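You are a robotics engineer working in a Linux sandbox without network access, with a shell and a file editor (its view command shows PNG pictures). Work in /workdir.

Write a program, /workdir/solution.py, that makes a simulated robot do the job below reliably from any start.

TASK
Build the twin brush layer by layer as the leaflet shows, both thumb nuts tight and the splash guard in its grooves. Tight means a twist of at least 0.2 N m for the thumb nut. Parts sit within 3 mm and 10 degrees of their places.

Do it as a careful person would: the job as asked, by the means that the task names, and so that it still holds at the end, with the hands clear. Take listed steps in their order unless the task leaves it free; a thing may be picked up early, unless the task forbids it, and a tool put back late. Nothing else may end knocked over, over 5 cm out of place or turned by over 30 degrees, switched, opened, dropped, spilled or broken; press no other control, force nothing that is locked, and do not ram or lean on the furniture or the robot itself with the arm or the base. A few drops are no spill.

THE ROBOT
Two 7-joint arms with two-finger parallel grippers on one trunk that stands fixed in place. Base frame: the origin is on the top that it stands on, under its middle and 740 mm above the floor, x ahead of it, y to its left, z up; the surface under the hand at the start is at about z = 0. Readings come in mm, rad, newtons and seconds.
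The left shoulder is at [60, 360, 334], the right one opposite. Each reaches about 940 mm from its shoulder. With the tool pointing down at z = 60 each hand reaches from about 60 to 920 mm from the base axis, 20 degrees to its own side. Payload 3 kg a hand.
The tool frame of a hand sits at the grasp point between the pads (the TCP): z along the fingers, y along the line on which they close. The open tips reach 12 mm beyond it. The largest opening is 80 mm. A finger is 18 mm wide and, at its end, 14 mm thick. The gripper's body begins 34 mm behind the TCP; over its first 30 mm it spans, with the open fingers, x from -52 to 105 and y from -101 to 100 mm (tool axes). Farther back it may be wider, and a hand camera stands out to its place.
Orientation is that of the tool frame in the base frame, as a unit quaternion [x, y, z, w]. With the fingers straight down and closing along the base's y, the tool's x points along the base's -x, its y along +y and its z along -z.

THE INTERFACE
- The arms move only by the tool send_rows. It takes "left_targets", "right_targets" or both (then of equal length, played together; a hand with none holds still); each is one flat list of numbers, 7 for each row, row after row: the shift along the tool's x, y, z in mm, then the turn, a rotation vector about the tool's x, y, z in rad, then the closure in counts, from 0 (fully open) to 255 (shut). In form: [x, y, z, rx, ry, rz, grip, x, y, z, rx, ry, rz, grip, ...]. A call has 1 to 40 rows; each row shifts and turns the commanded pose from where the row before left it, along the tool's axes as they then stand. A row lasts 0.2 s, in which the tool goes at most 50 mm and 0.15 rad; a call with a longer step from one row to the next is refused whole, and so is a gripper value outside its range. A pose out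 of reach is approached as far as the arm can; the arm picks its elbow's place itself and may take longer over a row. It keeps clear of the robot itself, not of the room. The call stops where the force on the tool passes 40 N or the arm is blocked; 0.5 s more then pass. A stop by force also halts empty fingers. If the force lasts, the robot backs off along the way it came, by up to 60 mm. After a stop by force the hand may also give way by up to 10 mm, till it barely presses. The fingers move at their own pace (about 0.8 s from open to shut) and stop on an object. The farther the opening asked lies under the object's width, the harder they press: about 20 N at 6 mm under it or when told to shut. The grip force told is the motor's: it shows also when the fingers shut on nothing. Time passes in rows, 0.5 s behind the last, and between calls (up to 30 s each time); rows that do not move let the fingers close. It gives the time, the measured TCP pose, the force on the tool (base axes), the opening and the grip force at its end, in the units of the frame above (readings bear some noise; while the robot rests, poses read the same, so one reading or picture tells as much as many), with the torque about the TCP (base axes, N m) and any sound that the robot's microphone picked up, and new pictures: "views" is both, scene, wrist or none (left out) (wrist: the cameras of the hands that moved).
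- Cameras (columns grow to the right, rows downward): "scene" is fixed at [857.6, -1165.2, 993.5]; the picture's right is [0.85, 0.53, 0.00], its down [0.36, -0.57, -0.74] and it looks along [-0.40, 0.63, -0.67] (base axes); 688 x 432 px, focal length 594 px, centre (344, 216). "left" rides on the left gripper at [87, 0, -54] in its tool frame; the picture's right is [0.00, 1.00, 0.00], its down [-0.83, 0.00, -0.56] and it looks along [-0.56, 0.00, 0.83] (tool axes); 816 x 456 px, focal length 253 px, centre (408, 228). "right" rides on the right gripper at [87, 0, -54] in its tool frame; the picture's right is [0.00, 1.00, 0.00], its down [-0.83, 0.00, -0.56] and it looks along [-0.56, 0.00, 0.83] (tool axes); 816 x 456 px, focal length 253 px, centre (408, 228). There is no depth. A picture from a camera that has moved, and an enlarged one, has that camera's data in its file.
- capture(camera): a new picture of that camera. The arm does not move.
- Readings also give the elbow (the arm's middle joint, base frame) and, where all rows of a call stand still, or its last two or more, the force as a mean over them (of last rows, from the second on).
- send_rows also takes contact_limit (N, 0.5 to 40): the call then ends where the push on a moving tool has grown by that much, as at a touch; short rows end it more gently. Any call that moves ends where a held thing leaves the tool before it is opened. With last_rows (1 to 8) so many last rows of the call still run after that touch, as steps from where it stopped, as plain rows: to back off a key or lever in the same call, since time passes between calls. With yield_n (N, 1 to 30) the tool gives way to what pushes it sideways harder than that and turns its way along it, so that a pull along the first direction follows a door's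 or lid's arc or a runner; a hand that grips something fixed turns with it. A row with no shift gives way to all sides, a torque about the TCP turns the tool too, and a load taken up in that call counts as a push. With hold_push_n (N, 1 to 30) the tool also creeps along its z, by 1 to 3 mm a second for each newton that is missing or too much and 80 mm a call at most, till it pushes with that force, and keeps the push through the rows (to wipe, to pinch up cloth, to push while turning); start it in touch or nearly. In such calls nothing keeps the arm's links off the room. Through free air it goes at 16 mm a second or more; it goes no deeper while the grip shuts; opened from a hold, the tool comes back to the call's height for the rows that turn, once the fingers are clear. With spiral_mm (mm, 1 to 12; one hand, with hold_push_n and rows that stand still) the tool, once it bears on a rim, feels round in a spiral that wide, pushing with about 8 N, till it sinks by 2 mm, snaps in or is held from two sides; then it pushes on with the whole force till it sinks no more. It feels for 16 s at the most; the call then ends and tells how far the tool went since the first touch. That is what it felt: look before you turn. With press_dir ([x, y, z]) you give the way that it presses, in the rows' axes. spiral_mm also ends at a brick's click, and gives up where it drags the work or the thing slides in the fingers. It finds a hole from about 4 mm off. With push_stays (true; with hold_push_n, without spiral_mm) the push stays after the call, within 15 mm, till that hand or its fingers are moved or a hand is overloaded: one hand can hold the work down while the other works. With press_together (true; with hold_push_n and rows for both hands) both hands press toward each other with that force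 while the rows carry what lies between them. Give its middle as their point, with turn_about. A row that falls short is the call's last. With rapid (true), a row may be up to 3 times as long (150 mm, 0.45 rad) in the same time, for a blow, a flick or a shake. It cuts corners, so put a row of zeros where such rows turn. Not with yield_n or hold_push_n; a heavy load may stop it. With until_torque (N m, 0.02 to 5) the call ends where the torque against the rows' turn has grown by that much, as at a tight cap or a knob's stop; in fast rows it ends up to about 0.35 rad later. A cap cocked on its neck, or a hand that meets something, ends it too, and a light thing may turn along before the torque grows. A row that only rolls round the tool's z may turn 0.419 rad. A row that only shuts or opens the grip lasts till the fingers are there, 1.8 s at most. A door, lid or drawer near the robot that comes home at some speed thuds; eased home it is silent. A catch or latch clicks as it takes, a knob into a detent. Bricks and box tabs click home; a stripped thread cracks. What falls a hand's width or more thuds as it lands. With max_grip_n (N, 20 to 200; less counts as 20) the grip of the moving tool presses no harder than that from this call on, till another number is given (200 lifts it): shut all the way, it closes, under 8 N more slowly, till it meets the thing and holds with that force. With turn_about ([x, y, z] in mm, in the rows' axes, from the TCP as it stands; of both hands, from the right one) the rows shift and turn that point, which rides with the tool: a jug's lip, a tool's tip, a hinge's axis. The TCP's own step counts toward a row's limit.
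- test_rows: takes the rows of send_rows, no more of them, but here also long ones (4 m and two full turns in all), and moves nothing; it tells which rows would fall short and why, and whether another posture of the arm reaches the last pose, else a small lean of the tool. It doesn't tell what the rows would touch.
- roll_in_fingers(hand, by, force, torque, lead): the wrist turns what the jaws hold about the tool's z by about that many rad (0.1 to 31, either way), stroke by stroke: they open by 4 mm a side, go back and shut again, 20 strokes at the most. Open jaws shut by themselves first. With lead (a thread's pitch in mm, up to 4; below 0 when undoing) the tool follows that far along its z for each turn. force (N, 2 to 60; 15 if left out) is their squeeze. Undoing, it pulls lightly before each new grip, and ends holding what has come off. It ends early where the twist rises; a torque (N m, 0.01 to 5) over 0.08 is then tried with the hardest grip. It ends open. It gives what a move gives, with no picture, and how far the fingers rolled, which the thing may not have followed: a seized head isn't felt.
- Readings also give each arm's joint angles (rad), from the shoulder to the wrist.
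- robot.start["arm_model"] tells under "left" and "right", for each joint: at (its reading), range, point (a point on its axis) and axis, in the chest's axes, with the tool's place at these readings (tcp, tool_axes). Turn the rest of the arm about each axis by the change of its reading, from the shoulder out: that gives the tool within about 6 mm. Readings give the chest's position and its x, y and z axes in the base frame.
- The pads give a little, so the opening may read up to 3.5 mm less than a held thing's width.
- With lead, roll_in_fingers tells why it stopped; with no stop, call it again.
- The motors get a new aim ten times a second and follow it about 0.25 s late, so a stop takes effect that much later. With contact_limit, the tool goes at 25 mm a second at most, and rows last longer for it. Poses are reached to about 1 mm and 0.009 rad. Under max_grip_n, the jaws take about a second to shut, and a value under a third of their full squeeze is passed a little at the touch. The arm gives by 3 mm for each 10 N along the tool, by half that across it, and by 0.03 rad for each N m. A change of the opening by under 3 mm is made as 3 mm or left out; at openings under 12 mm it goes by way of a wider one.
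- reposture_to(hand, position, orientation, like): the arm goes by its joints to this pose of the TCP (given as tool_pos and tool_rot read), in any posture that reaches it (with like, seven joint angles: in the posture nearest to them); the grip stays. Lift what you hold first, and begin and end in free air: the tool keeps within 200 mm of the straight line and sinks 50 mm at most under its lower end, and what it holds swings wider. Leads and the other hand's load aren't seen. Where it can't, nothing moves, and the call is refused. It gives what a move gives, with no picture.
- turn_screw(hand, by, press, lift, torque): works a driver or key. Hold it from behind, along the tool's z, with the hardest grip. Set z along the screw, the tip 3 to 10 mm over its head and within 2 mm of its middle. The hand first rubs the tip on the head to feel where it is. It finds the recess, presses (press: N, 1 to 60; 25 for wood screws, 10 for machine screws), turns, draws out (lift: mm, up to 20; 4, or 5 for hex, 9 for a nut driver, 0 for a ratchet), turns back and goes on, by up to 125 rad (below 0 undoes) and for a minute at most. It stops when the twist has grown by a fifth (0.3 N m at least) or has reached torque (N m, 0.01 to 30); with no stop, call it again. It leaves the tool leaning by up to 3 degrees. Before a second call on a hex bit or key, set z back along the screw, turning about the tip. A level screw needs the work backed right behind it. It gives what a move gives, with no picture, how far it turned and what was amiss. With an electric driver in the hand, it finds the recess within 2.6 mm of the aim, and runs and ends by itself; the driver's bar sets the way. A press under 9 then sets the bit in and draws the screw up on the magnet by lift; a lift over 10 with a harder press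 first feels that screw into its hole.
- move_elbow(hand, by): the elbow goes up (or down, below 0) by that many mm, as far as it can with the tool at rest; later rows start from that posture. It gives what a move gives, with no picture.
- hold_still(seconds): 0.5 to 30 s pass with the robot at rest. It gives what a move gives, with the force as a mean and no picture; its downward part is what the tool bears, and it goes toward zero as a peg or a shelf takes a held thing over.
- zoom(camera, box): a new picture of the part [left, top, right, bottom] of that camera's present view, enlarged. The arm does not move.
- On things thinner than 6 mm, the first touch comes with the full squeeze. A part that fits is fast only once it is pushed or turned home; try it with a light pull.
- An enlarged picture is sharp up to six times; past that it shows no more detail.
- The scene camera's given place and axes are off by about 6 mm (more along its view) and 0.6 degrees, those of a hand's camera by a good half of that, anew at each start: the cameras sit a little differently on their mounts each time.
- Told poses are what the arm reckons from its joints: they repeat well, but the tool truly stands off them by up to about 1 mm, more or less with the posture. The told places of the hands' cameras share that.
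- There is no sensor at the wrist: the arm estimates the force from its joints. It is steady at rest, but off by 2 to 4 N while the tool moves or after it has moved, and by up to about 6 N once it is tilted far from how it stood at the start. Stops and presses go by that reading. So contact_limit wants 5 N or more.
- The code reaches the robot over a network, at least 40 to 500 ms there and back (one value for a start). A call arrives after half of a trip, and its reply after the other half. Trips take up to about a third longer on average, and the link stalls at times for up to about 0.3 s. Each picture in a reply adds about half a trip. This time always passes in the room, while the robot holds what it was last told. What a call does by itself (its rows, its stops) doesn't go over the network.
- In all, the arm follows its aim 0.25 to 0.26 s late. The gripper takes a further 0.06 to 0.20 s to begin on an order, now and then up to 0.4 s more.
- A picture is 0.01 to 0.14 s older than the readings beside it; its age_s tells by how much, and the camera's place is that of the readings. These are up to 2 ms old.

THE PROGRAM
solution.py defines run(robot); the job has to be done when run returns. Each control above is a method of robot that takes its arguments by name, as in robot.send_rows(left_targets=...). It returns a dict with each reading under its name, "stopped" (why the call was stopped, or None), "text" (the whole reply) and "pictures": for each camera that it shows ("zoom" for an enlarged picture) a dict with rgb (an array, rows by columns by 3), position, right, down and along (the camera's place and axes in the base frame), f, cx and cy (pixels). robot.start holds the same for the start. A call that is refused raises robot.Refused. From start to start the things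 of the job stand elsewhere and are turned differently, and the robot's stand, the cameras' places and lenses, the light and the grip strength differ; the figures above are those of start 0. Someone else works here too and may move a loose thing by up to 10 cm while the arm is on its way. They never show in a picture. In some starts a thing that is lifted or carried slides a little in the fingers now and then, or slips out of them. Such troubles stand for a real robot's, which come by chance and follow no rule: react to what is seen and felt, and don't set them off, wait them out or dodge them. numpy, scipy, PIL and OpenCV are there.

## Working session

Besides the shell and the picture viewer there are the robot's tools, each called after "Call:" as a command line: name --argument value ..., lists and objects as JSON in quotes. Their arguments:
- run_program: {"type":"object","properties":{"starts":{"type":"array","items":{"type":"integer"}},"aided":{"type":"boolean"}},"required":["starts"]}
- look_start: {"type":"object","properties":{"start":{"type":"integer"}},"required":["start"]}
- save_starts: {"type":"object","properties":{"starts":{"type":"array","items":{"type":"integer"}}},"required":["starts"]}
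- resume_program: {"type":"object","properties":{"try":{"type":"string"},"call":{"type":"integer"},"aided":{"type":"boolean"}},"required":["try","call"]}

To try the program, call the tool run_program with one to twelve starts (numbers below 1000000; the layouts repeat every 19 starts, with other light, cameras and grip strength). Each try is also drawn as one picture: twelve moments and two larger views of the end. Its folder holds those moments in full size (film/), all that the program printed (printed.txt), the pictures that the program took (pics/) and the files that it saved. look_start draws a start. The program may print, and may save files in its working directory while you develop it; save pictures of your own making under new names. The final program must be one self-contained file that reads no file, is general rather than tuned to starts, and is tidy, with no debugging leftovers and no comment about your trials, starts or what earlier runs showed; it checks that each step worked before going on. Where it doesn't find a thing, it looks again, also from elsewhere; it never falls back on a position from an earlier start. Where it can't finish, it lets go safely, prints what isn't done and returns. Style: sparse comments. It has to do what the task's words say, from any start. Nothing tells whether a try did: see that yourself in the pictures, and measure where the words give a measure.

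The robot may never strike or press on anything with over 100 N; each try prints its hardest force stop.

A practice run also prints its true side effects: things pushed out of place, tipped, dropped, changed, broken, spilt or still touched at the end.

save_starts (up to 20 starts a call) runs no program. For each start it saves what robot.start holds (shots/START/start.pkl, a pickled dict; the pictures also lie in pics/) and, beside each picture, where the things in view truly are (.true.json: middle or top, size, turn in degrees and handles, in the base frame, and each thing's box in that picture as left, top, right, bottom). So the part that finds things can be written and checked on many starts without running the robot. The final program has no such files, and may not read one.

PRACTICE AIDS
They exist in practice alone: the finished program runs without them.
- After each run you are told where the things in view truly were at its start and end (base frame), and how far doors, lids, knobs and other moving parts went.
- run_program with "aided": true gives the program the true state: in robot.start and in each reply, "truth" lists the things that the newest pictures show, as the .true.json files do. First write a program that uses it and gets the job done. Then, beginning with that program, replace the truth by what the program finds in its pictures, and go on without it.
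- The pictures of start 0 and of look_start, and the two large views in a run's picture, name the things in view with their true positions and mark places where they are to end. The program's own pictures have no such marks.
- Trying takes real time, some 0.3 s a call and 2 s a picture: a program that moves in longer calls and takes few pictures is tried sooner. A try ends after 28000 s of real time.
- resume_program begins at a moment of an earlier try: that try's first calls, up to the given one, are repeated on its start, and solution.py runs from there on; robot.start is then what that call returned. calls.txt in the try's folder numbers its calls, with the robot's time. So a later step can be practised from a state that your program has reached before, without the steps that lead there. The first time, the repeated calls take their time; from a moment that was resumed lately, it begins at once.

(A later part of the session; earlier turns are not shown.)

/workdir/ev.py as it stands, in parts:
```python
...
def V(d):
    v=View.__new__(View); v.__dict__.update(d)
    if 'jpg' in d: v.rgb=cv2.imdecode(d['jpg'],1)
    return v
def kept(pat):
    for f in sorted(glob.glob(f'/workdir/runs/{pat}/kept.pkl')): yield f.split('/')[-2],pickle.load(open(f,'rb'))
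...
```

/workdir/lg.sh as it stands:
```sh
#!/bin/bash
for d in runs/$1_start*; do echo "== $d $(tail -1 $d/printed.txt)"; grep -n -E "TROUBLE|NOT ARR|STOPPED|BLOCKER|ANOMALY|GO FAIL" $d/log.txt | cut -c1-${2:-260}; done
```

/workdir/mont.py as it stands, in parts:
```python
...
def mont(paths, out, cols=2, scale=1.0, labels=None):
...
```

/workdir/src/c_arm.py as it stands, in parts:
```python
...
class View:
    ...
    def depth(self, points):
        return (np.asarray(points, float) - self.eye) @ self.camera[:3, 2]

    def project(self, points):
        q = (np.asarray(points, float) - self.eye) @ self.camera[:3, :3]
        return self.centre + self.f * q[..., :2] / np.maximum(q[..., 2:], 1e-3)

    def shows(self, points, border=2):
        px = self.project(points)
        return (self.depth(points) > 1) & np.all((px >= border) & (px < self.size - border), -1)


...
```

Call:
run_program --starts '[38,40,41,42,43,44,45,46,47,48,50,51]'

```text
start 38: the program ran to its end; ended at 1082 s after 777 calls; force stops 0; side effects: none; picture: runs/035_start38/film.png
truly, at the start (base frame, mm): blue brush ring middle [320.0, -465.0, 7.0], turned 60.0 degrees; spacer middle [503.0, -344.0, 16.0], turned 14.0 degrees; yellow brush ring middle [225.0, -270.0, 14.0], turned -58.0 degrees; spacer middle [604.0, -315.0, 16.0], turned -39.0 degrees; blue brush ring middle [339.0, -134.0, 16.0], turned -23.0 degrees; spacer middle [460.0, -144.0, 16.0], turned 73.0 degrees; yellow brush ring middle [668.0, -359.0, 16.0], turned 3.0 degrees; spacer middle [111.0, 8.0, 16.0], turned 125.0 degrees; blue brush ring middle [121.0, -170.0, 13.0], turned -108.0 degrees; spacer middle [539.0, -203.0, 16.0], turned -42.0 degrees; yellow brush ring middle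 [507.0, -497.0, 16.0], turned 81.0 degrees; spacer middle [249.0, -170.0, 16.0], turned 66.0 degrees; blue brush ring middle [310.0, 83.0, 16.0], turned 111.0 degrees; spacer middle [635.0, -522.0, 16.0], turned -167.0 degrees; bridge bar middle [357.0, -322.0, 21.0], turned -45.0 degrees; splash guard middle [283.0, 35.0, 59.0], turned -45.0 degrees
truly, at the end (base frame, mm): blue brush ring middle [410.0, -232.0, 60.0], turned 73.0 degrees; spacer middle [409.0, -233.0, 74.0], turned 75.0 degrees; yellow brush ring middle [446.0, -269.0, 102.0], turned -105.0 degrees; spacer middle [446.0, -270.0, 60.0], turned -41.0 degrees; blue brush ring middle [410.0, -233.0, 32.0], turned -48.0 degrees; spacer middle [447.0, -269.0, 115.0], turned 15.0 degrees; yellow brush ring middle [446.0, -270.0, 74.0], turned 15.0 degrees; blue brush ring middle [410.0, -233.0, 116.0], turned -165.0 degrees; spacer middle [446.0, -270.0, 32.0], turned -105.0 degrees; yellow brush ring middle [446.0, -270.0, 46.0], turned 135.0 degrees; blue brush ring middle [410.0, -232.0, 88.0], turned 74.0 degrees; spacer middle [410.0, -233.0, 46.0], turned -165.0 degrees; bridge bar middle [428.0, -250.0, 127.0], turned -46.0 degrees; splash guard middle [464.0, -216.0, 75.0], turned -45.0 degrees; thumb nut middle [410.0, -233.0, 141.0], turned -151.0 degrees; thumb nut middle [446.0, -270.0, 140.0], turned 152.0 degrees
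Trouble: the fingers did not close on the blue ring.
Trouble: the blue ring left the fingers.
The twin brush is built.

start 40: the program ran to its end; ended at 883 s after 697 calls; force stops 0; side effects: none; picture: runs/035_start40/film.png
truly, at the start (base frame, mm): blue brush ring middle [189.0, -160.0, 16.0], turned -111.0 degrees; spacer middle [596.0, -405.0, 16.0], turned -45.0 degrees; yellow brush ring middle [477.0, -407.0, 16.0], turned -34.0 degrees; spacer middle [525.0, -181.0, 16.0], turned -103.0 degrees; blue brush ring middle [463.0, -115.0, 16.0], turned -118.0 degrees; spacer middle [612.0, -243.0, 16.0], turned -39.0 degrees; yellow brush ring middle [550.0, -349.0, 16.0], turned -162.0 degrees; blue brush ring middle [221.0, -353.0, 7.0], turned -112.0 degrees; spacer middle [633.0, -322.0, 16.0], turned 23.0 degrees; yellow brush ring middle [425.0, -468.0, 15.0], turned -140.0 degrees; blue brush ring middle [257.0, -95.0, 16.0], turned -166.0 degrees; spacer middle [660.0, -604.0, 16.0], turned -58.0 degrees; bridge bar middle [357.0, -322.0, 21.0], turned -45.0 degrees; splash guard middle [283.0, 35.0, 59.0], turned -45.0 degrees; thumb nut middle [185.0, 76.0, 18.0], turned -141.0 degrees; thumb nut middle [733.0, -480.0, 18.0], turned -75.0 degrees
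truly, at the end (base frame, mm): blue brush ring middle [409.0, -233.0, 88.0], turned -106.0 degrees; spacer middle [446.0, -269.0, 60.0], turned -45.0 degrees; yellow brush ring middle [446.0, -269.0, 46.0], turned 15.0 degrees; spacer middle [409.0, -233.0, 102.0], turned -106.0 degrees; blue brush ring middle [409.0, -233.0, 60.0], turned -107.0 degrees; spacer middle [409.0, -233.0, 74.0], turned 14.0 degrees; yellow brush ring middle [445.0, -269.0, 74.0], turned -165.0 degrees; spacer middle [446.0, -269.0, 88.0], turned -105.0 degrees; blue brush ring middle [409.0, -232.0, 116.0], turned -107.0 degrees; spacer middle [409.0, -233.0, 46.0], turned 15.0 degrees; yellow brush ring middle [446.0, -270.0, 102.0], turned -45.0 degrees; spacer middle [446.0, -270.0, 116.0], turned 135.0 degrees; blue brush ring middle [409.0, -233.0, 32.0], turned 133.0 degrees; spacer middle [446.0, -269.0, 32.0], turned 15.0 degrees; bridge bar middle [426.0, -251.0, 127.0], turned -46.0 degrees; splash guard middle [463.0, -216.0, 75.0], turned -45.0 degrees
The twin brush is built.

start 41: the program ran to its end; ended at 1065 s after 736 calls; force stops 0; side effects: none; picture: runs/035_start41/film.png
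truly, at the start (base frame, mm): blue brush ring middle [120.0, -184.0, 10.0], turned 75.0 degrees; spacer middle [711.0, -320.0, 16.0], turned -34.0 degrees; yellow brush ring middle [374.0, -444.0, 10.0], turned -98.0 degrees; spacer middle [495.0, -151.0, 16.0], turned 171.0 degrees; blue brush ring middle [411.0, -60.0, 16.0], turned 121.0 degrees; spacer middle [622.0, -402.0, 16.0], turned -168.0 degrees; yellow brush ring middle [600.0, -290.0, 16.0], turned -169.0 degrees; spacer middle [319.0, 78.0, 16.0], turned 163.0 degrees; blue brush ring middle [212.0, -285.0, 10.0], turned 110.0 degrees; spacer middle [662.0, -357.0, 16.0], turned -174.0 degrees; yellow brush ring middle [536.0, -579.0, 15.0], turned -78.0 degrees; blue brush ring middle [226.0, 21.0, 16.0], turned -138.0 degrees; spacer middle [664.0, -606.0, 16.0], turned 100.0 degrees; bridge bar middle [357.0, -322.0, 21.0], turned -45.0 degrees; splash guard middle [283.0, 35.0, 59.0], turned -45.0 degrees; thumb nut middle [179.0, 70.0, 18.0], turned -151.0 degrees
truly, at the end (base frame, mm): blue brush ring middle [410.0, -233.0, 88.0], turned 13.0 degrees; spacer middle [446.0, -270.0, 60.0], turned 14.0 degrees; yellow brush ring middle [446.0, -270.0, 102.0], turned -47.0 degrees; blue brush ring middle [410.0, -232.0, 32.0], turned 74.0 degrees; spacer middle [447.0, -270.0, 32.0], turned -166.0 degrees; yellow brush ring middle [446.0, -270.0, 46.0], turned -166.0 degrees; spacer middle [446.0, -270.0, 116.0], turned 73.0 degrees; blue brush ring middle [410.0, -232.0, 116.0], turned 73.0 degrees; spacer middle [410.0, -233.0, 46.0], turned -166.0 degrees; yellow brush ring middle [446.0, -270.0, 74.0], turned -46.0 degrees; blue brush ring middle [410.0, -233.0, 60.0], turned -166.0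 degrees; spacer middle [410.0, -233.0, 102.0], turned 133.0 degrees; bridge bar middle [428.0, -251.0, 127.0], turned -48.0 degrees; splash guard middle [464.0, -216.0, 75.0], turned -46.0 degrees; thumb nut middle [446.0, -270.0, 141.0], turned -62.0 degrees; thumb nut middle [410.0, -233.0, 141.0], turned -161.0 degrees
The twin brush is built.

start 42: the program ran to its end; ended at 1379 s after 917 calls; force stops 0; side effects: none; picture: runs/035_start42/film.png
truly, at the start (base frame, mm): blue brush ring middle [203.0, -193.0, 16.0], turned 90.0 degrees; spacer middle [626.0, -404.0, 16.0], turned 176.0 degrees; yellow brush ring middle [441.0, -570.0, 7.0], turned 141.0 degrees; spacer middle [438.0, -59.0, 16.0], turned 157.0 degrees; blue brush ring middle [339.0, -134.0, 16.0], turned -23.0 degrees; spacer middle [590.0, -226.0, 16.0], turned 152.0 degrees; yellow brush ring middle [544.0, -340.0, 16.0], turned -12.0 degrees; spacer middle [244.0, -23.0, 16.0], turned -72.0 degrees; blue brush ring middle [270.0, -341.0, 10.0], turned 111.0 degrees; spacer middle [667.0, -346.0, 16.0], turned -167.0 degrees; yellow brush ring middle [544.0, -474.0, 16.0], turned 10.0 degrees; spacer middle [78.0, -126.0, 13.0], turned -173.0 degrees; blue brush ring middle [327.0, 95.0, 15.0], turned 128.0 degrees; spacer middle [624.0, -514.0, 16.0], turned -106.0 degrees; bridge bar middle [357.0, -322.0, 21.0], turned -45.0 degrees; splash guard middle [283.0, 35.0, 59.0], turned -45.0 degrees
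truly, at the end (base frame, mm): blue brush ring middle [410.0, -232.0, 88.0], turned 134.0 degrees; spacer middle [446.0, -269.0, 60.0], turned -166.0 degrees; yellow brush ring middle [445.0, -269.0, 46.0], turned -165.0 degrees; spacer middle [445.0, -269.0, 88.0], turned 74.0 degrees; blue brush ring middle [409.0, -232.0, 32.0], turned -45.0 degrees; spacer middle [410.0, -232.0, 74.0], turned -166.0 degrees; yellow brush ring middle [445.0, -269.0, 102.0], turned 14.0 degrees; blue brush ring middle [409.0, -232.0, 116.0], turned -166.0 degrees; spacer middle [409.0, -232.0, 46.0], turned -105.0 degrees; yellow brush ring middle [445.0, -269.0, 74.0], turned 7.0 degrees; spacer middle [445.0, -270.0, 116.0], turned 134.0 degrees; blue brush ring middle [409.0, -232.0, 60.0], turned 74.0 degrees; spacer middle [445.0, -269.0, 32.0], turned -105.0 degrees; bridge bar middle [427.0, -250.0, 127.0], turned -48.0 degrees; splash guard middle [258.0, 33.0, 66.0], turned -45.0 degrees; thumb nut middle [446.0, -269.0, 141.0], turned 180.0 degrees
Trouble: the blue ring left the fingers.
Trouble: the splash guard left the fingers.
Trouble: no splash guard was found.
Trouble: no splash guard was found.
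Trouble: no splash guard was found.
Trouble: no splash guard was found.
Trouble: no splash guard was found.
Trouble: no splash guard was found.
Giving up: the trouble does not go away.
Not fitted: splash guard.

start 43: the program ran to its end; ended at 1021 s after 719 calls; force stops 0; side effects: none; picture: runs/035_start43/film.png
truly, at the start (base frame, mm): blue brush ring middle [450.0, -405.0, 16.0], turned -42.0 degrees; spacer middle [596.0, -405.0, 16.0], turned -45.0 degrees; yellow brush ring middle [438.0, -546.0, 7.0], turned -110.0 degrees; spacer middle [462.0, -134.0, 16.0], turned -19.0 degrees; blue brush ring middle [390.0, -74.0, 16.0], turned 148.0 degrees; spacer middle [513.0, -164.0, 16.0], turned -42.0 degrees; yellow brush ring middle [520.0, -356.0, 16.0], turned 18.0 degrees; spacer middle [322.0, 53.0, 16.0], turned 9.0 degrees; blue brush ring middle [248.0, -257.0, 16.0], turned 66.0 degrees; spacer middle [609.0, -289.0, 16.0], turned 123.0 degrees; yellow brush ring middle [477.0, -640.0, 7.0], turned 150.0 degrees; spacer middle [126.0, -40.0, 16.0], turned -113.0 degrees; blue brush ring middle [260.0, -109.0, 16.0], turned -22.0 degrees; spacer middle [694.0, -568.0, 16.0], turned -41.0 degrees; bridge bar middle [357.0, -322.0, 21.0], turned -45.0 degrees; splash guard middle [283.0, 35.0, 59.0], turned -45.0 degrees
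truly, at the end (base frame, mm): blue brush ring middle [410.0, -232.0, 60.0], turned 14.0 degrees; spacer middle [446.0, -270.0, 32.0], turned 13.0 degrees; yellow brush ring middle [446.0, -270.0, 46.0], turned -47.0 degrees; spacer middle [446.0, -269.0, 88.0], turned -46.0 degrees; blue brush ring middle [410.0, -232.0, 32.0], turned 133.0 degrees; spacer middle [410.0, -233.0, 102.0], turned 14.0 degrees; yellow brush ring middle [447.0, -270.0, 74.0], turned 14.0 degrees; spacer middle [446.0, -269.0, 116.0], turned -106.0 degrees; blue brush ring middle [410.0, -233.0, 116.0], turned 133.0 degrees; spacer middle [409.0, -232.0, 46.0], turned 134.0 degrees; yellow brush ring middle [446.0, -269.0, 102.0], turned -166.0 degrees; blue brush ring middle [410.0, -233.0, 88.0], turned -46.0 degrees; spacer middle [446.0, -269.0, 60.0], turned 15.0 degrees; bridge bar middle [428.0, -252.0, 127.0], turned -47.0 degrees; splash guard middle [463.0, -216.0, 75.0], turned -46.0 degrees; thumb nut middle [446.0, -270.0, 141.0], turned 112.0 degrees
Trouble: the fingers did not close on the blue ring.
The twin brush is built.

start 44: the program ran to its end; ended at 948 s after 750 calls; force stops 0; side effects: none; picture: runs/035_start44/film.png
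truly, at the start (base frame, mm): blue brush ring middle [301.0, -369.0, 10.0], turned -74.0 degrees; spacer middle [617.0, -405.0, 16.0], turned 179.0 degrees; yellow brush ring middle [427.0, -390.0, 16.0], turned -50.0 degrees; spacer middle [546.0, -170.0, 16.0], turned 39.0 degrees; blue brush ring middle [339.0, -134.0, 16.0], turned -23.0 degrees; spacer middle [624.0, -240.0, 16.0], turned -134.0 degrees; yellow brush ring middle [544.0, -340.0, 16.0], turned -12.0 degrees; spacer middle [303.0, -40.0, 16.0], turned 19.0 degrees; blue brush ring middle [205.0, -134.0, 16.0], turned -1.0 degrees; spacer middle [653.0, -355.0, 16.0], turned -46.0 degrees; yellow brush ring middle [512.0, -564.0, 13.0], turned 99.0 degrees; spacer middle [92.0, -148.0, 12.0], turned 129.0 degrees; blue brush ring middle [144.0, 36.0, 16.0], turned 8.0 degrees; spacer middle [632.0, -583.0, 16.0], turned -20.0 degrees; bridge bar middle [357.0, -322.0, 21.0], turned -45.0 degrees; splash guard middle [283.0, 35.0, 59.0], turned -45.0 degrees
truly, at the end (base frame, mm): blue brush ring middle [410.0, -233.0, 60.0], turned -46.0 degrees; spacer middle [410.0, -233.0, 46.0], turned -165.0 degrees; yellow brush ring middle [446.0, -269.0, 74.0], turned -46.0 degrees; spacer middle [446.0, -269.0, 88.0], turned 74.0 degrees; blue brush ring middle [409.0, -233.0, 32.0], turned -45.0 degrees; spacer middle [410.0, -232.0, 74.0], turned -106.0 degrees; yellow brush ring middle [446.0, -269.0, 46.0], turned 14.0 degrees; spacer middle [446.0, -270.0, 116.0], turned -106.0 degrees; blue brush ring middle [410.0, -232.0, 116.0], turned 13.0 degrees; spacer middle [446.0, -269.0, 60.0], turned -46.0 degrees; yellow brush ring middle [446.0, -269.0, 102.0], turned -166.0 degrees; spacer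 middle [410.0, -232.0, 102.0], turned 74.0 degrees; blue brush ring middle [410.0, -232.0, 88.0], turned -46.0 degrees; spacer middle [446.0, -269.0, 32.0], turned 14.0 degrees; bridge bar middle [427.0, -251.0, 127.0], turned -47.0 degrees; splash guard middle [463.0, -216.0, 75.0], turned -46.0 degrees
Trouble: the blue ring is no longer where it was seen.
The twin brush is built.

start 45: the program ran to its end; ended at 863 s after 730 calls; force stops 0; side effects: none; picture: runs/035_start45/film.png
truly, at the start (base frame, mm): blue brush ring middle [267.0, -367.0, 7.0], turned -111.0 degrees; spacer middle [596.0, -405.0, 16.0], turned -45.0 degrees; yellow brush ring middle [415.0, -439.0, 16.0], turned 157.0 degrees; spacer middle [544.0, -178.0, 16.0], turned 67.0 degrees; blue brush ring middle [339.0, -134.0, 16.0], turned -23.0 degrees; spacer middle [644.0, -267.0, 16.0], turned 151.0 degrees; yellow brush ring middle [544.0, -340.0, 16.0], turned -12.0 degrees; spacer middle [195.0, 64.0, 16.0], turned -49.0 degrees; blue brush ring middle [207.0, -290.0, 7.0], turned -33.0 degrees; spacer middle [643.0, -344.0, 16.0], turned -33.0 degrees; yellow brush ring middle [516.0, -600.0, 7.0], turned -40.0 degrees; spacer middle [112.0, -118.0, 16.0], turned -172.0 degrees; blue brush ring middle [270.0, -44.0, 16.0], turned -169.0 degrees; spacer middle [616.0, -584.0, 16.0], turned -154.0 degrees; bridge bar middle [357.0, -322.0, 21.0], turned -45.0 degrees; splash guard middle [283.0, 35.0, 59.0], turned -45.0 degrees
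truly, at the end (base frame, mm): blue brush ring middle [410.0, -232.0, 88.0], turned 13.0 degrees; spacer middle [445.0, -269.0, 32.0], turned -46.0 degrees; yellow brush ring middle [445.0, -269.0, 46.0], turned -166.0 degrees; spacer middle [445.0, -269.0, 88.0], turned 74.0 degrees; blue brush ring middle [410.0, -232.0, 32.0], turned -46.0 degrees; spacer middle [410.0, -232.0, 74.0], turned 133.0 degrees; yellow brush ring middle [445.0, -269.0, 74.0], turned 14.0 degrees; blue brush ring middle [410.0, -232.0, 116.0], turned 13.0 degrees; spacer middle [410.0, -232.0, 46.0], turned 14.0 degrees; yellow brush ring middle [446.0, -270.0, 102.0], turned 14.0 degrees; spacer middle [446.0, -270.0, 116.0], turned 134.0 degrees; blue brush ring middle [410.0, -232.0, 60.0], turned 133.0 degrees; spacer middle [445.0, -269.0, 60.0], turned -106.0 degrees; bridge bar middle [427.0, -251.0, 127.0], turned -47.0 degrees; splash guard middle [464.0, -216.0, 75.0], turned -46.0 degrees; thumb nut middle [446.0, -269.0, 141.0], turned 76.0 degrees
Trouble: the spacer is no longer where it was seen.
The twin brush is built.

start 46: the program ran to its end; ended at 1047 s after 756 calls; force stops 1, the hardest at 40 N; side effects: none; picture: runs/035_start46/film.png
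truly, at the start (base frame, mm): blue brush ring middle [368.0, -436.0, 10.0], turned 110.0 degrees; spacer middle [652.0, -334.0, 16.0], turned 128.0 degrees; yellow brush ring middle [294.0, -368.0, 10.0], turned -50.0 degrees; spacer middle [544.0, -176.0, 16.0], turned -114.0 degrees; blue brush ring middle [324.0, -154.0, 16.0], turned 178.0 degrees; spacer middle [605.0, -286.0, 16.0], turned 30.0 degrees; yellow brush ring middle [544.0, -339.0, 16.0], turned -12.0 degrees; spacer middle [385.0, -20.0, 16.0], turned -88.0 degrees; blue brush ring middle [164.0, -195.0, 16.0], turned 106.0 degrees; spacer middle [483.0, -114.0, 16.0], turned 27.0 degrees; yellow brush ring middle [267.0, -267.0, 16.0], turned -85.0 degrees; spacer middle [105.0, -88.0, 16.0], turned 137.0 degrees; blue brush ring middle [272.0, -67.0, 16.0], turned 21.0 degrees; spacer middle [596.0, -566.0, 16.0], turned -107.0 degrees; bridge bar middle [357.0, -322.0, 21.0], turned -45.0 degrees; splash guard middle [283.0, 35.0, 59.0], turned -45.0 degrees
truly, at the end (base frame, mm): blue brush ring middle [409.0, -232.0, 88.0], turned -166.0 degrees; spacer middle [409.0, -232.0, 46.0], turned 134.0 degrees; yellow brush ring middle [446.0, -269.0, 46.0], turned 11.0 degrees; spacer middle [445.0, -269.0, 60.0], turned -107.0 degrees; blue brush ring middle [409.0, -232.0, 32.0], turned -166.0 degrees; spacer middle [409.0, -232.0, 74.0], turned 14.0 degrees; yellow brush ring middle [445.0, -269.0, 74.0], turned 13.0 degrees; spacer middle [410.0, -232.0, 102.0], turned -107.0 degrees; blue brush ring middle [410.0, -232.0, 116.0], turned 13.0 degrees; spacer middle [445.0, -269.0, 88.0], turned 13.0 degrees; yellow brush ring middle [445.0, -269.0, 102.0], turned -167.0 degrees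; spacer middle [445.0, -269.0, 116.0], turned 73.0 degrees; blue brush ring middle [409.0, -232.0, 60.0], turned 15.0 degrees; spacer middle [445.0, -269.0, 32.0], turned -45.0 degrees; bridge bar middle [427.0, -251.0, 127.0], turned -48.0 degrees; splash guard middle [463.0, -216.0, 75.0], turned -46.0 degrees
Trouble: the fingers did not close on the blue ring.
ANOMALY 715 stops so far: 1, the hardest at 40 N / stopped in row 8 (right hand): the force on the tool passed its limit at 40 N (the readings are from after the stop); the commanded pose is now the measured one
The twin brush is built.

start 47: the program ran to its end; ended at 1099 s after 752 calls; force stops 0; side effects: none; picture: runs/035_start47/film.png
truly, at the start (base frame, mm): blue brush ring middle [248.0, -294.0, 14.0], turned -82.0 degrees; spacer middle [628.0, -402.0, 16.0], turned 132.0 degrees; yellow brush ring middle [307.0, -488.0, 7.0], turned 132.0 degrees; spacer middle [503.0, -156.0, 16.0], turned -40.0 degrees; blue brush ring middle [339.0, -134.0, 16.0], turned -23.0 degrees; spacer middle [599.0, -306.0, 16.0], turned 20.0 degrees; yellow brush ring middle [521.0, -353.0, 16.0], turned -150.0 degrees; spacer middle [323.0, 57.0, 16.0], turned 80.0 degrees; blue brush ring middle [149.0, -172.0, 16.0], turned -158.0 degrees; spacer middle [676.0, -342.0, 16.0], turned 162.0 degrees; yellow brush ring middle [395.0, -602.0, 7.0], turned 22.0 degrees; spacer middle [231.0, -137.0, 16.0], turned 42.0 degrees; blue brush ring middle [247.0, -14.0, 16.0], turned 62.0 degrees; spacer middle [549.0, -440.0, 16.0], turned -22.0 degrees; bridge bar middle [357.0, -322.0, 21.0], turned -45.0 degrees; splash guard middle [283.0, 35.0, 59.0], turned -45.0 degrees
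truly, at the end (base frame, mm): blue brush ring middle [410.0, -233.0, 88.0], turned -106.0 degrees; spacer middle [410.0, -233.0, 74.0], turned 134.0 degrees; yellow brush ring middle [446.0, -270.0, 102.0], turned 74.0 degrees; spacer middle [409.0, -232.0, 102.0], turned -48.0 degrees; blue brush ring middle [409.0, -232.0, 116.0], turned -47.0 degrees; spacer middle [446.0, -270.0, 60.0], turned 13.0 degrees; yellow brush ring middle [446.0, -270.0, 74.0], turned -167.0 degrees; spacer middle [446.0, -270.0, 116.0], turned -46.0 degrees; blue brush ring middle [409.0, -233.0, 60.0], turned -106.0 degrees; spacer middle [446.0, -270.0, 32.0], turned -165.0 degrees; yellow brush ring middle [446.0, -270.0, 46.0], turned 75.0 degrees; blue brush ring middle [410.0, -233.0, 32.0], turned 72.0 degrees; spacer middle [410.0, -232.0, 46.0], turned 14.0 degrees; bridge bar middle [428.0, -252.0, 127.0], turned -47.0 degrees; splash guard middle [464.0, -216.0, 75.0], turned -46.0 degrees; thumb nut middle [446.0, -270.0, 141.0], turned -99.0 degrees
Trouble: the fingers did not get round the blue ring.
The twin brush is built.

start 48: the program ran to its end; ended at 894 s after 721 calls; force stops 0; side effects: none; picture: runs/035_start48/film.png
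truly, at the start (base frame, mm): blue brush ring middle [318.0, -474.0, 7.0], turned -71.0 degrees; spacer middle [670.0, -360.0, 16.0], turned 120.0 degrees; yellow brush ring middle [241.0, -364.0, 7.0], turned 124.0 degrees; spacer middle [451.0, -99.0, 16.0], turned 147.0 degrees; blue brush ring middle [327.0, -150.0, 16.0], turned 76.0 degrees; spacer middle [527.0, -183.0, 16.0], turned -75.0 degrees; yellow brush ring middle [567.0, -293.0, 16.0], turned -64.0 degrees; spacer middle [298.0, 85.0, 16.0], turned -114.0 degrees; blue brush ring middle [173.0, -137.0, 16.0], turned -120.0 degrees; spacer middle [595.0, -217.0, 16.0], turned 49.0 degrees; yellow brush ring middle [497.0, -443.0, 16.0], turned -178.0 degrees; blue brush ring middle [272.0, -67.0, 16.0], turned 21.0 degrees; spacer middle [653.0, -583.0, 16.0], turned 59.0 degrees; bridge bar middle [357.0, -322.0, 21.0], turned -45.0 degrees; splash guard middle [283.0, 35.0, 59.0], turned -45.0 degrees; thumb nut middle [164.0, 74.0, 18.0], turned -92.0 degrees
truly, at the end (base frame, mm): blue brush ring middle [410.0, -233.0, 88.0], turned -47.0 degrees; spacer middle [409.0, -233.0, 46.0], turned -166.0 degrees; yellow brush ring middle [446.0, -269.0, 102.0], turned 76.0 degrees; spacer middle [410.0, -233.0, 74.0], turned 74.0 degrees; blue brush ring middle [409.0, -233.0, 60.0], turned 74.0 degrees; spacer middle [446.0, -270.0, 88.0], turned -164.0 degrees; yellow brush ring middle [446.0, -270.0, 46.0], turned -45.0 degrees; blue brush ring middle [410.0, -232.0, 116.0], turned -108.0 degrees; spacer middle [446.0, -270.0, 60.0], turned 75.0 degrees; yellow brush ring middle [446.0, -269.0, 74.0], turned -165.0 degrees; spacer middle [446.0, -269.0, 116.0], turned -44.0 degrees; blue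 brush ring middle [409.0, -233.0, 32.0], turned 14.0 degrees; spacer middle [446.0, -269.0, 32.0], turned 73.0 degrees; bridge bar middle [427.0, -251.0, 127.0], turned -47.0 degrees; splash guard middle [464.0, -216.0, 75.0], turned -46.0 degrees; thumb nut middle [446.0, -270.0, 141.0], turned 4.0 degrees
The twin brush is built.

start 50: the program ran to its end; ended at 1038 s after 802 calls; force stops 0; side effects: none; picture: runs/035_start50/film.png
truly, at the start (base frame, mm): blue brush ring middle [214.0, -260.0, 14.0], turned -10.0 degrees; spacer middle [596.0, -405.0, 16.0], turned -45.0 degrees; yellow brush ring middle [408.0, -488.0, 7.0], turned -127.0 degrees; spacer middle [475.0, -101.0, 16.0], turned 70.0 degrees; blue brush ring middle [339.0, -134.0, 16.0], turned -23.0 degrees; spacer middle [568.0, -224.0, 16.0], turned 47.0 degrees; yellow brush ring middle [539.0, -329.0, 16.0], turned -47.0 degrees; spacer middle [285.0, 93.0, 16.0], turned 45.0 degrees; blue brush ring middle [119.0, -207.0, 7.0], turned -56.0 degrees; spacer middle [519.0, -142.0, 16.0], turned 23.0 degrees; yellow brush ring middle [246.0, -379.0, 7.0], turned -36.0 degrees; spacer middle [284.0, -209.0, 16.0], turned 122.0 degrees; blue brush ring middle [231.0, -80.0, 16.0], turned -81.0 degrees; spacer middle [503.0, -649.0, 7.0], turned -59.0 degrees; bridge bar middle [357.0, -322.0, 21.0], turned -45.0 degrees; splash guard middle [283.0, 35.0, 59.0], turned -45.0 degrees
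truly, at the end (base frame, mm): blue brush ring middle [410.0, -233.0, 116.0], turned -46.0 degrees; spacer middle [446.0, -270.0, 32.0], turned 15.0 degrees; yellow brush ring middle [446.0, -270.0, 74.0], turned -106.0 degrees; spacer middle [446.0, -270.0, 88.0], turned 14.0 degrees; blue brush ring middle [410.0, -233.0, 32.0], turned -45.0 degrees; spacer middle [445.0, -270.0, 60.0], turned 74.0 degrees; yellow brush ring middle [446.0, -270.0, 46.0], turned -40.0 degrees; spacer middle [446.0, -270.0, 116.0], turned -46.0 degrees; blue brush ring middle [410.0, -233.0, 88.0], turned -46.0 degrees; spacer middle [410.0, -233.0, 74.0], turned 74.0 degrees; yellow brush ring middle [446.0, -270.0, 102.0], turned -46.0 degrees; blue brush ring middle [410.0, -233.0, 60.0], turned -105.0 degrees; bridge bar middle [427.0, -252.0, 127.0], turned -47.0 degrees; splash guard middle [464.0, -216.0, 75.0], turned -46.0 degrees; thumb nut middle [410.0, -233.0, 141.0], turned 37.0 degrees; thumb nut middle [446.0, -270.0, 141.0], turned -58.0 degrees
Trouble: the spacer is no longer where it was seen.
Trouble: the bridge bar left the fingers.
Trouble: the bridge bar left the fingers.
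The twin brush is built.

start 51: the program ran to its end; ended at 872 s after 720 calls; force stops 0; side effects: none; picture: runs/035_start51/film.png
truly, at the start (base frame, mm): blue brush ring middle [90.0, -202.0, 7.0], turned 46.0 degrees; spacer middle [596.0, -405.0, 16.0], turned -45.0 degrees; yellow brush ring middle [248.0, -206.0, 16.0], turned -71.0 degrees; spacer middle [414.0, -88.0, 16.0], turned -28.0 degrees; blue brush ring middle [339.0, -134.0, 16.0], turned -23.0 degrees; spacer middle [559.0, -209.0, 16.0], turned -122.0 degrees; yellow brush ring middle [544.0, -340.0, 16.0], turned -12.0 degrees; spacer middle [368.0, -43.0, 16.0], turned 6.0 degrees; blue brush ring middle [264.0, -420.0, 7.0], turned 92.0 degrees; spacer middle [471.0, -119.0, 16.0], turned -85.0 degrees; yellow brush ring middle [461.0, -504.0, 15.0], turned -135.0 degrees; spacer middle [115.0, -75.0, 16.0], turned -57.0 degrees; blue brush ring middle [220.0, -39.0, 16.0], turned 26.0 degrees; spacer middle [664.0, -615.0, 14.0], turned -112.0 degrees; bridge bar middle [357.0, -322.0, 21.0], turned -45.0 degrees; splash guard middle [283.0, 35.0, 59.0], turned -45.0 degrees
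truly, at the end (base frame, mm): blue brush ring middle [410.0, -233.0, 116.0], turned -47.0 degrees; spacer middle [446.0, -270.0, 32.0], turned -46.0 degrees; yellow brush ring middle [446.0, -269.0, 102.0], turned -165.0 degrees; spacer middle [446.0, -270.0, 60.0], turned -45.0 degrees; blue brush ring middle [410.0, -233.0, 60.0], turned -46.0 degrees; spacer middle [410.0, -233.0, 74.0], turned -106.0 degrees; yellow brush ring middle [446.0, -270.0, 46.0], turned 15.0 degrees; spacer middle [446.0, -269.0, 88.0], turned 15.0 degrees; blue brush ring middle [410.0, -233.0, 88.0], turned -166.0 degrees; spacer middle [410.0, -233.0, 46.0], turned -106.0 degrees; yellow brush ring middle [446.0, -269.0, 74.0], turned -105.0 degrees; spacer middle [446.0, -270.0, 116.0], turned -105.0 degrees; blue brush ring middle [410.0, -233.0, 32.0], turned -46.0 degrees; spacer middle [410.0, -233.0, 102.0], turned -47.0 degrees; bridge bar middle [427.0, -251.0, 127.0], turned -46.0 degrees; splash guard middle [464.0, -217.0, 75.0], turned -46.0 degrees
Trouble: the fingers did not close on the yellow ring.
The twin brush is built.
```

```bash
cd /workdir && ./lg.sh 035 230; echo; grep -n -A40 "STEP splash" runs/035_start42/log.txt | cut -c1-250
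```

```text
== runs/035_start38 The twin brush is built.
17:TROUBLE Trouble('the fingers did not close on the blue ring') 106.50
31:TROUBLE Trouble('the blue ring left the fingers') 161.70
== runs/035_start40 The twin brush is built.
== runs/035_start41 The twin brush is built.
== runs/035_start42 Not fitted: splash guard.
120:NOT ARRIVED [[406.0, -213.0, 214.0], [410.0, -231.0, 175.0]] [281.0 -185.5 132.1] [0.7 -0.2 0.1 2.9 -0.2 0.8 -0.3] stopped in row 3 (right hand): the held thing left the tool; the commanded pose is now the measured one
121:TROUBLE Trouble('the blue ring left the fingers') 376.00
314:NOT ARRIVED [[283.0, 36.0, 175.0]] [283.1 35.1 174.8] [0.5 -0.0 0.6 2.5 0.0 0.6 -1.3] stopped in row 3 (right hand): the held thing left the tool; the commanded pose is now the measured one
315:TROUBLE Trouble('the splash guard left the fingers') 988.60
322:TROUBLE Trouble('no splash guard was found') 1041.00
330:TROUBLE Trouble('no splash guard was found') 1105.90
338:TROUBLE Trouble('no splash guard was found') 1180.80
345:TROUBLE Trouble('no splash guard was found') 1233.30
352:TROUBLE Trouble('no splash guard was found') 1294.20
360:TROUBLE Trouble('no splash guard was found') 1370.70
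== runs/035_start43 The twin brush is built.
71:TROUBLE Trouble('the fingers did not close on the blue ring') 245.90
== runs/035_start44 The twin brush is built.
7:BLOCKER blue ring [299.4 -369.2 9.8]
75:TROUBLE Trouble('the blue ring is no longer where it was seen') 229.20
== runs/035_start45 The twin brush is built.
189:TROUBLE Trouble('the spacer is no longer where it was seen') 464.40
== runs/035_start46 The twin brush is built.
7:BLOCKER yellow ring [293.5 -367.9 9.6]
24:TROUBLE Trouble('the fingers did not close on the blue ring') 126.20
326:ANOMALY call 715 send_rows t 996.70 [446.2, -269.1, 149.0] [-1.974, 0.147, 2.159, 2.73, -0.248, 0.511, -0.466] stops so far: 1, the hardest at 40 N / stopped in row 8 (right hand): the force on the tool passed its limit at 40 
== runs/035_start47 The twin brush is built.
14:STOPPED [1.0 -0.5 1.3] [-0.2 -1.1 1.6] [0.8 0.3 -0.0 2.8 0.2 0.0 0.9] stopped in row 7 (right hand): the force on the tool changed by as much as was asked; the commanded pose now lies on the row's line, as far along as the tool
15:TROUBLE Trouble('the fingers did not get round the blue ring') 99.50
== runs/035_start48 The twin brush is built.
== runs/035_start50 The twin brush is built.
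28:TROUBLE Trouble('the spacer is no longer where it was seen') 129.20
224:NOT ARRIVED [[567.0, -518.0, 93.0]] [567.7 -517.8 91.8] [-0.4 0.4 0.1 2.3 -0.1 0.5 -2.3] stopped in row 3 (right hand): the held thing left the tool; the commanded pose is now the measured one
225:TROUBLE Trouble('the bridge bar left the fingers') 629.40
232:ANOMALY call 532 send_rows t 670.80 [555.8, -505.1, 207.7] [0.241, 0.099, -0.525, 2.309, 0.07, 0.756, -2.379] heard: thud / stopped in row 5 (right hand): the held thing left the tool; the commanded pose is now the measured on
233:NOT ARRIVED [[563.0, -520.0, 209.0], [427.0, -251.0, 174.0]] [555.8 -505.1 207.7] [0.2 0.1 -0.5 2.3 0.1 0.8 -2.4] heard: thud / stopped in row 5 (right hand): the held thing left the tool; the commanded pose is now the measure
234:TROUBLE Trouble('the bridge bar left the fingers') 670.80
== runs/035_start51 The twin brush is built.
55:TROUBLE Trouble('the fingers did not close on the yellow ring') 180.10

310:STATE 17 STEP splash guard [ 0.  50.3 75. ] call 673 t 975.00
311-examine splash guard 0.78 [283.4 35.6 59.0] 0.00
312-grasp [283.4 35.6 105.0] roll 28.87 tilt 0.00 rel -0.00 fold 366.96 room 5.00
313-gripped 3.50 [36.9]
314-NOT ARRIVED [[283.0, 36.0, 175.0]] [283.1 35.1 174.8] [0.5 -0.0 0.6 2.5 0.0 0.6 -1.3] stopped in row 3 (right hand): the held thing left the tool; the commanded pose is now the measured one
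315-TROUBLE Trouble('the splash guard left the fingers') 988.60
316-base 3 0.64 [0.1 -0.8] -46.10
317-on base splash guard 0.31 [1.1 -0.4 -3.0]
318-guard fits [(239.0, 26.0, 0.36), (524.0, -838.0, 0.35), (516.0, -148.0, 0.31)]
319-survey []
320-guard fits [(71.0, -24.0, 0.37), (524.0, -838.0, 0.35), (237.0, 25.0, 0.33)]
321-survey []
322-TROUBLE Trouble('no splash guard was found') 1041.00
323-base 3 0.70 [-0.1 -0.1] -45.92
324-on base splash guard 0.31 [0.4 0.0 -3.8]
325-guard fits [(81.0, -21.0, 0.39), (240.0, 26.0, 0.36), (523.0, -835.0, 0.34)]
326-examine splash guard 0.12 [80.5 -24.4 59.0] 0.00
327-survey []
328-guard fits [(70.0, -24.0, 0.36), (523.0, -835.0, 0.34), (240.0, 27.0, 0.34)]
329-survey []
330-TROUBLE Trouble('no splash guard was found') 1105.90
331-base 3 0.70 [0.0 -0.1] -45.87
332-on base splash guard 0.34 [0.7 -1.1 -3.2]
333-guard fits [(240.0, 24.0, 0.35), (523.0, -837.0, 0.35), (515.0, -149.0, 0.32)]
334-survey []
335-guard fits [(241.0, 25.0, 0.38), (523.0, -837.0, 0.35), (71.0, -24.0, 0.34)]
336-examine splash guard 0.22 [237.8 24.7 59.0] 0.00
337-survey []
338-TROUBLE Trouble('no splash guard was found') 1180.80
339-base 3 0.68 [0.4 -0.0] -46.06
340-on base splash guard 0.34 [0.9 -0.8 -2.8]
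341-guard fits [(239.0, 26.0, 0.36), (79.0, -18.0, 0.35), (522.0, -839.0, 0.34)]
342-survey []
343-guard fits [(240.0, 27.0, 0.38), (522.0, -839.0, 0.34), (502.0, -133.0, 0.29)]
344-survey []
345-TROUBLE Trouble('no splash guard was found') 1233.30
346-base 3 0.72 [0.5 0.2] -46.01
347-on base splash guard 0.33 [2.1 -0.1 -1.2]
348-guard fits [(240.0, 25.0, 0.35), (524.0, -837.0, 0.34), (276.0, -11.0, 0.26)]
349-survey []
350-guard fits [(69.0, -24.0, 0.38), (524.0, -837.0, 0.34), (239.0, 27.0, 0.32)]
```

View /workdir/runs/035_start42/film.png

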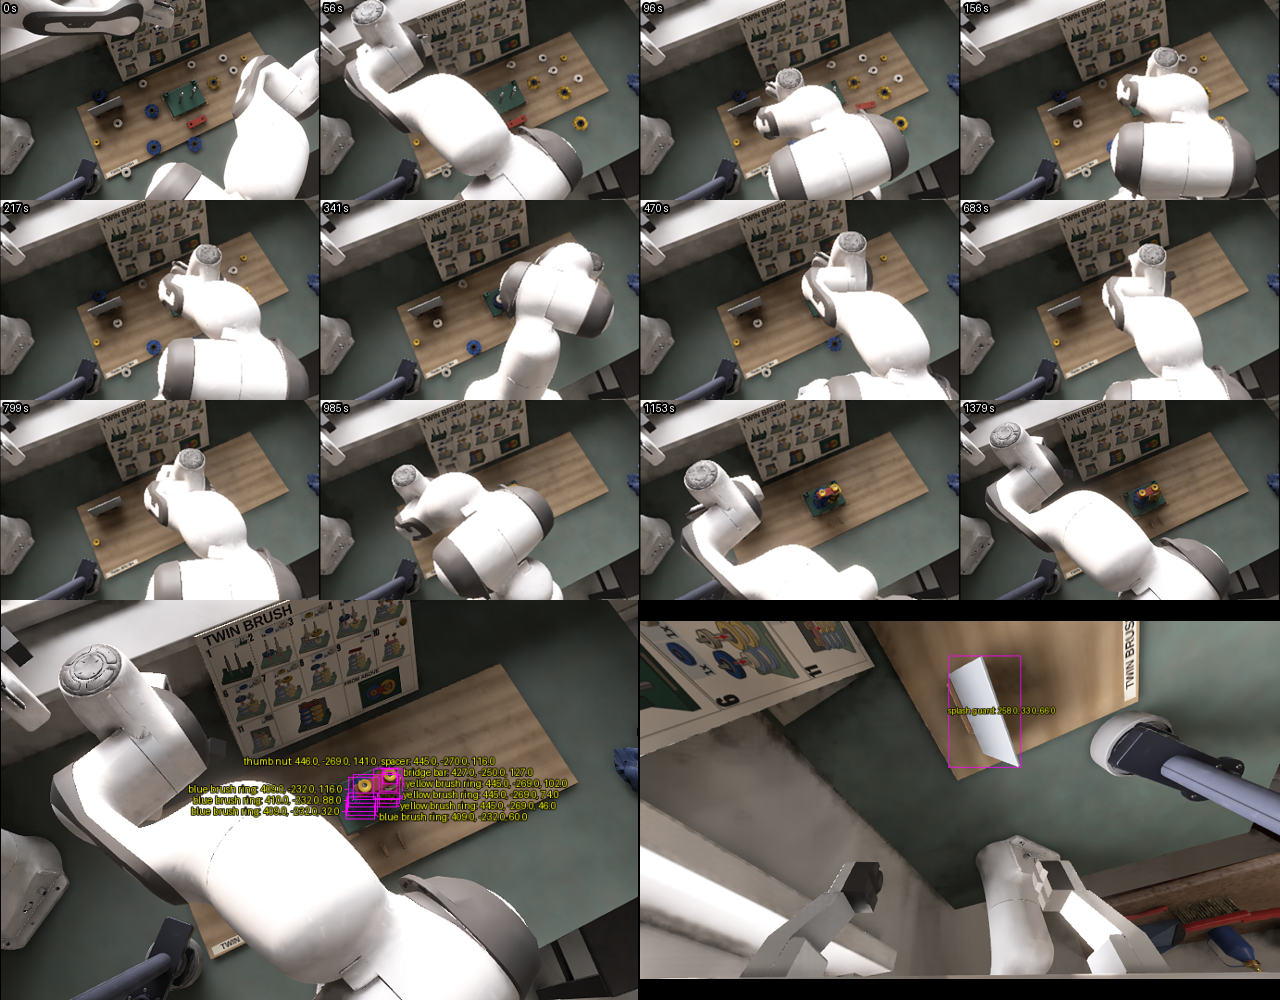

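```bash
cd /workdir && cat ev.py mont.py | head -60; ls runs/035_start42 runs/035_start42/film; ls runs/035_start42/pics | tail -12; cat runs/035_start42/film/*.true.json 2>/dev/null | head -30; tail -5 runs/035_start42/calls.txt | cut -c1-200
```

```text
import glob,pickle,sys,os,cv2,numpy as np,build
from mont import mont
exec(compile(build.text(True,'FIRST=0'),'core','exec'),globals())
def log(*a): pass
def V(d):
    v=View.__new__(View); v.__dict__.update(d)
    if 'jpg' in d: v.rgb=cv2.imdecode(d['jpg'],1)
    return v
def kept(pat):
    for f in sorted(glob.glob(f'/workdir/runs/{pat}/kept.pkl')): yield f.split('/')[-2],pickle.load(open(f,'rb'))
K={k.name:k for k in(BLUE,YELLOW,SPACER,BAR,NUT,GUARD)}
def overlay(v,model,T,col=(255,0,0),k=1):
    im=cv2.resize(v.rgb,None,fx=k,fy=k,interpolation=cv2.INTER_CUBIC)
    for p in (trace(v,visible(v,model,T),T)[0]+.5)*k-.5: cv2.circle(im,(int(round(p[0]*16)),int(round(p[1]*16))),18,col,-1,cv2.LINE_AA,4)
    return im
class FakeRobot:
    class Refused(Exception): pass
    def __init__(s,n): s.start=pickle.load(open(f'/workdir/shots/{n}/start.pkl','rb'))
    def test_rows(s,**k): return dict(text='every row is in reach')
import sys
from PIL import Image, ImageDraw
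def mont(paths, out, cols=2, scale=1.0, labels=None):
    ims=[Image.open(p).convert('RGB') if isinstance(p,str) else (p if isinstance(p,Image.Image) else Image.fromarray(p)) for p in paths]
    ims=[i.resize((int(i.width*scale),int(i.height*scale)),Image.LANCZOS) for i in ims]
    w=max(i.width for i in ims);h=max(i.height for i in ims)
    rows=(len(ims)+cols-1)//cols
    M=Image.new('RGB',(w*cols,h*rows))
    for k,i in enumerate(ims):
        M.paste(i,((k%cols)*w,(k//cols)*h))
        t=labels[k] if labels else (paths[k] if isinstance(paths[k],str) else str(k))
        ImageDraw.Draw(M).text(((k%cols)*w+3,(k//cols)*h+3),str(t)[-40:],fill=(255,255,0))
    M.save(out)
if __name__=='__main__':
    mont(sys.argv[4:],sys.argv[1],int(sys.argv[2]),float(sys.argv[3]))
runs/035_start42:
calls.txt
film
film.png
kept.pkl
log.txt
pics
printed.txt
solution.py
states.pkl

runs/035_start42/film:
00_0s.png
01_56s.png
02_96s.png
03_156s.png
04_217s.png
05_341s.png
06_470s.png
07_683s.png
08_799s.png
09_985s.png
10_1153s.png
11_1379s.png
956_right.json
956_right.png
959_right.json
959_right.png
963_right.json
963_right.png
966_right.json
966_right.png
969_right.json
969_right.png
973_zoom.json
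973_zoom.png
913 1373.7 s test_rows
914 1374.8 s send_rows
915 1375.8 s send_rows
916 1377.8 s send_rows
917 1378.8 s send_rows
```

```bash
cd /workdir && cat > s.py <<'EOF'
from ev import *
(name,ks),=kept('035_start42')
print([(i,k['tag'],k.get('kind')) for i,k in enumerate(ks)][-24:])
sv=[k for k in ks if k['tag']=='survey'][-1]
ims=[]
for d in sv['views']:
    v=V(d); p=np.array([258,33,66.])
    if v.shows(p,10):
        c=v.project(p).astype(int); r=int(110*v.f/v.depth(p))
        im=np.pad(v.rgb,((r,r),(r,r),(0,0)))[c[1]:c[1]+2*r,c[0]:c[0]+2*r]
        ims.append(cv2.resize(im,(400,400),interpolation=cv2.INTER_CUBIC))
ex=[k for k in ks if k['tag']=='examine' and k['kind']=='splash guard']
for k in ex: print(k['T'][:3,3],k['quality'])
ims+= [cv2.resize(V(k['views'][0]).rgb,(400,224)) for k in ex[:3]]
mont(ims,'v/a.png',4)
EOF
python3 s.py
```

```text
[(107, 'survey', None), (108, 'base', None), (109, 'on_base', 'splash guard'), (110, 'survey', None), (111, 'examine', 'splash guard'), (112, 'survey', None), (113, 'base', None), (114, 'on_base', 'splash guard'), (115, 'survey', None), (116, 'survey', None), (117, 'examine', 'splash guard'), (118, 'base', None), (119, 'on_base', 'splash guard'), (120, 'survey', None), (121, 'survey', None), (122, 'base', None), (123, 'on_base', 'splash guard'), (124, 'survey', None), (125, 'survey', None), (126, 'base', None), (127, 'on_base', 'splash guard'), (128, 'survey', None), (129, 'survey', None), (130, 'examine', 'splash guard')]
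[282.83404953  36.79773956  59.        ] 0.6212460727889548
[283.40355212  35.63419056  59.        ] 0.7816097255591038
[ 80.53231656 -24.40475654  59.        ] 0.12308000611526354
[237.82586292  24.6874946   59.        ] 0.22132081671219822
[236.73202343  26.48525856  59.        ] 0.3627850524471678
```

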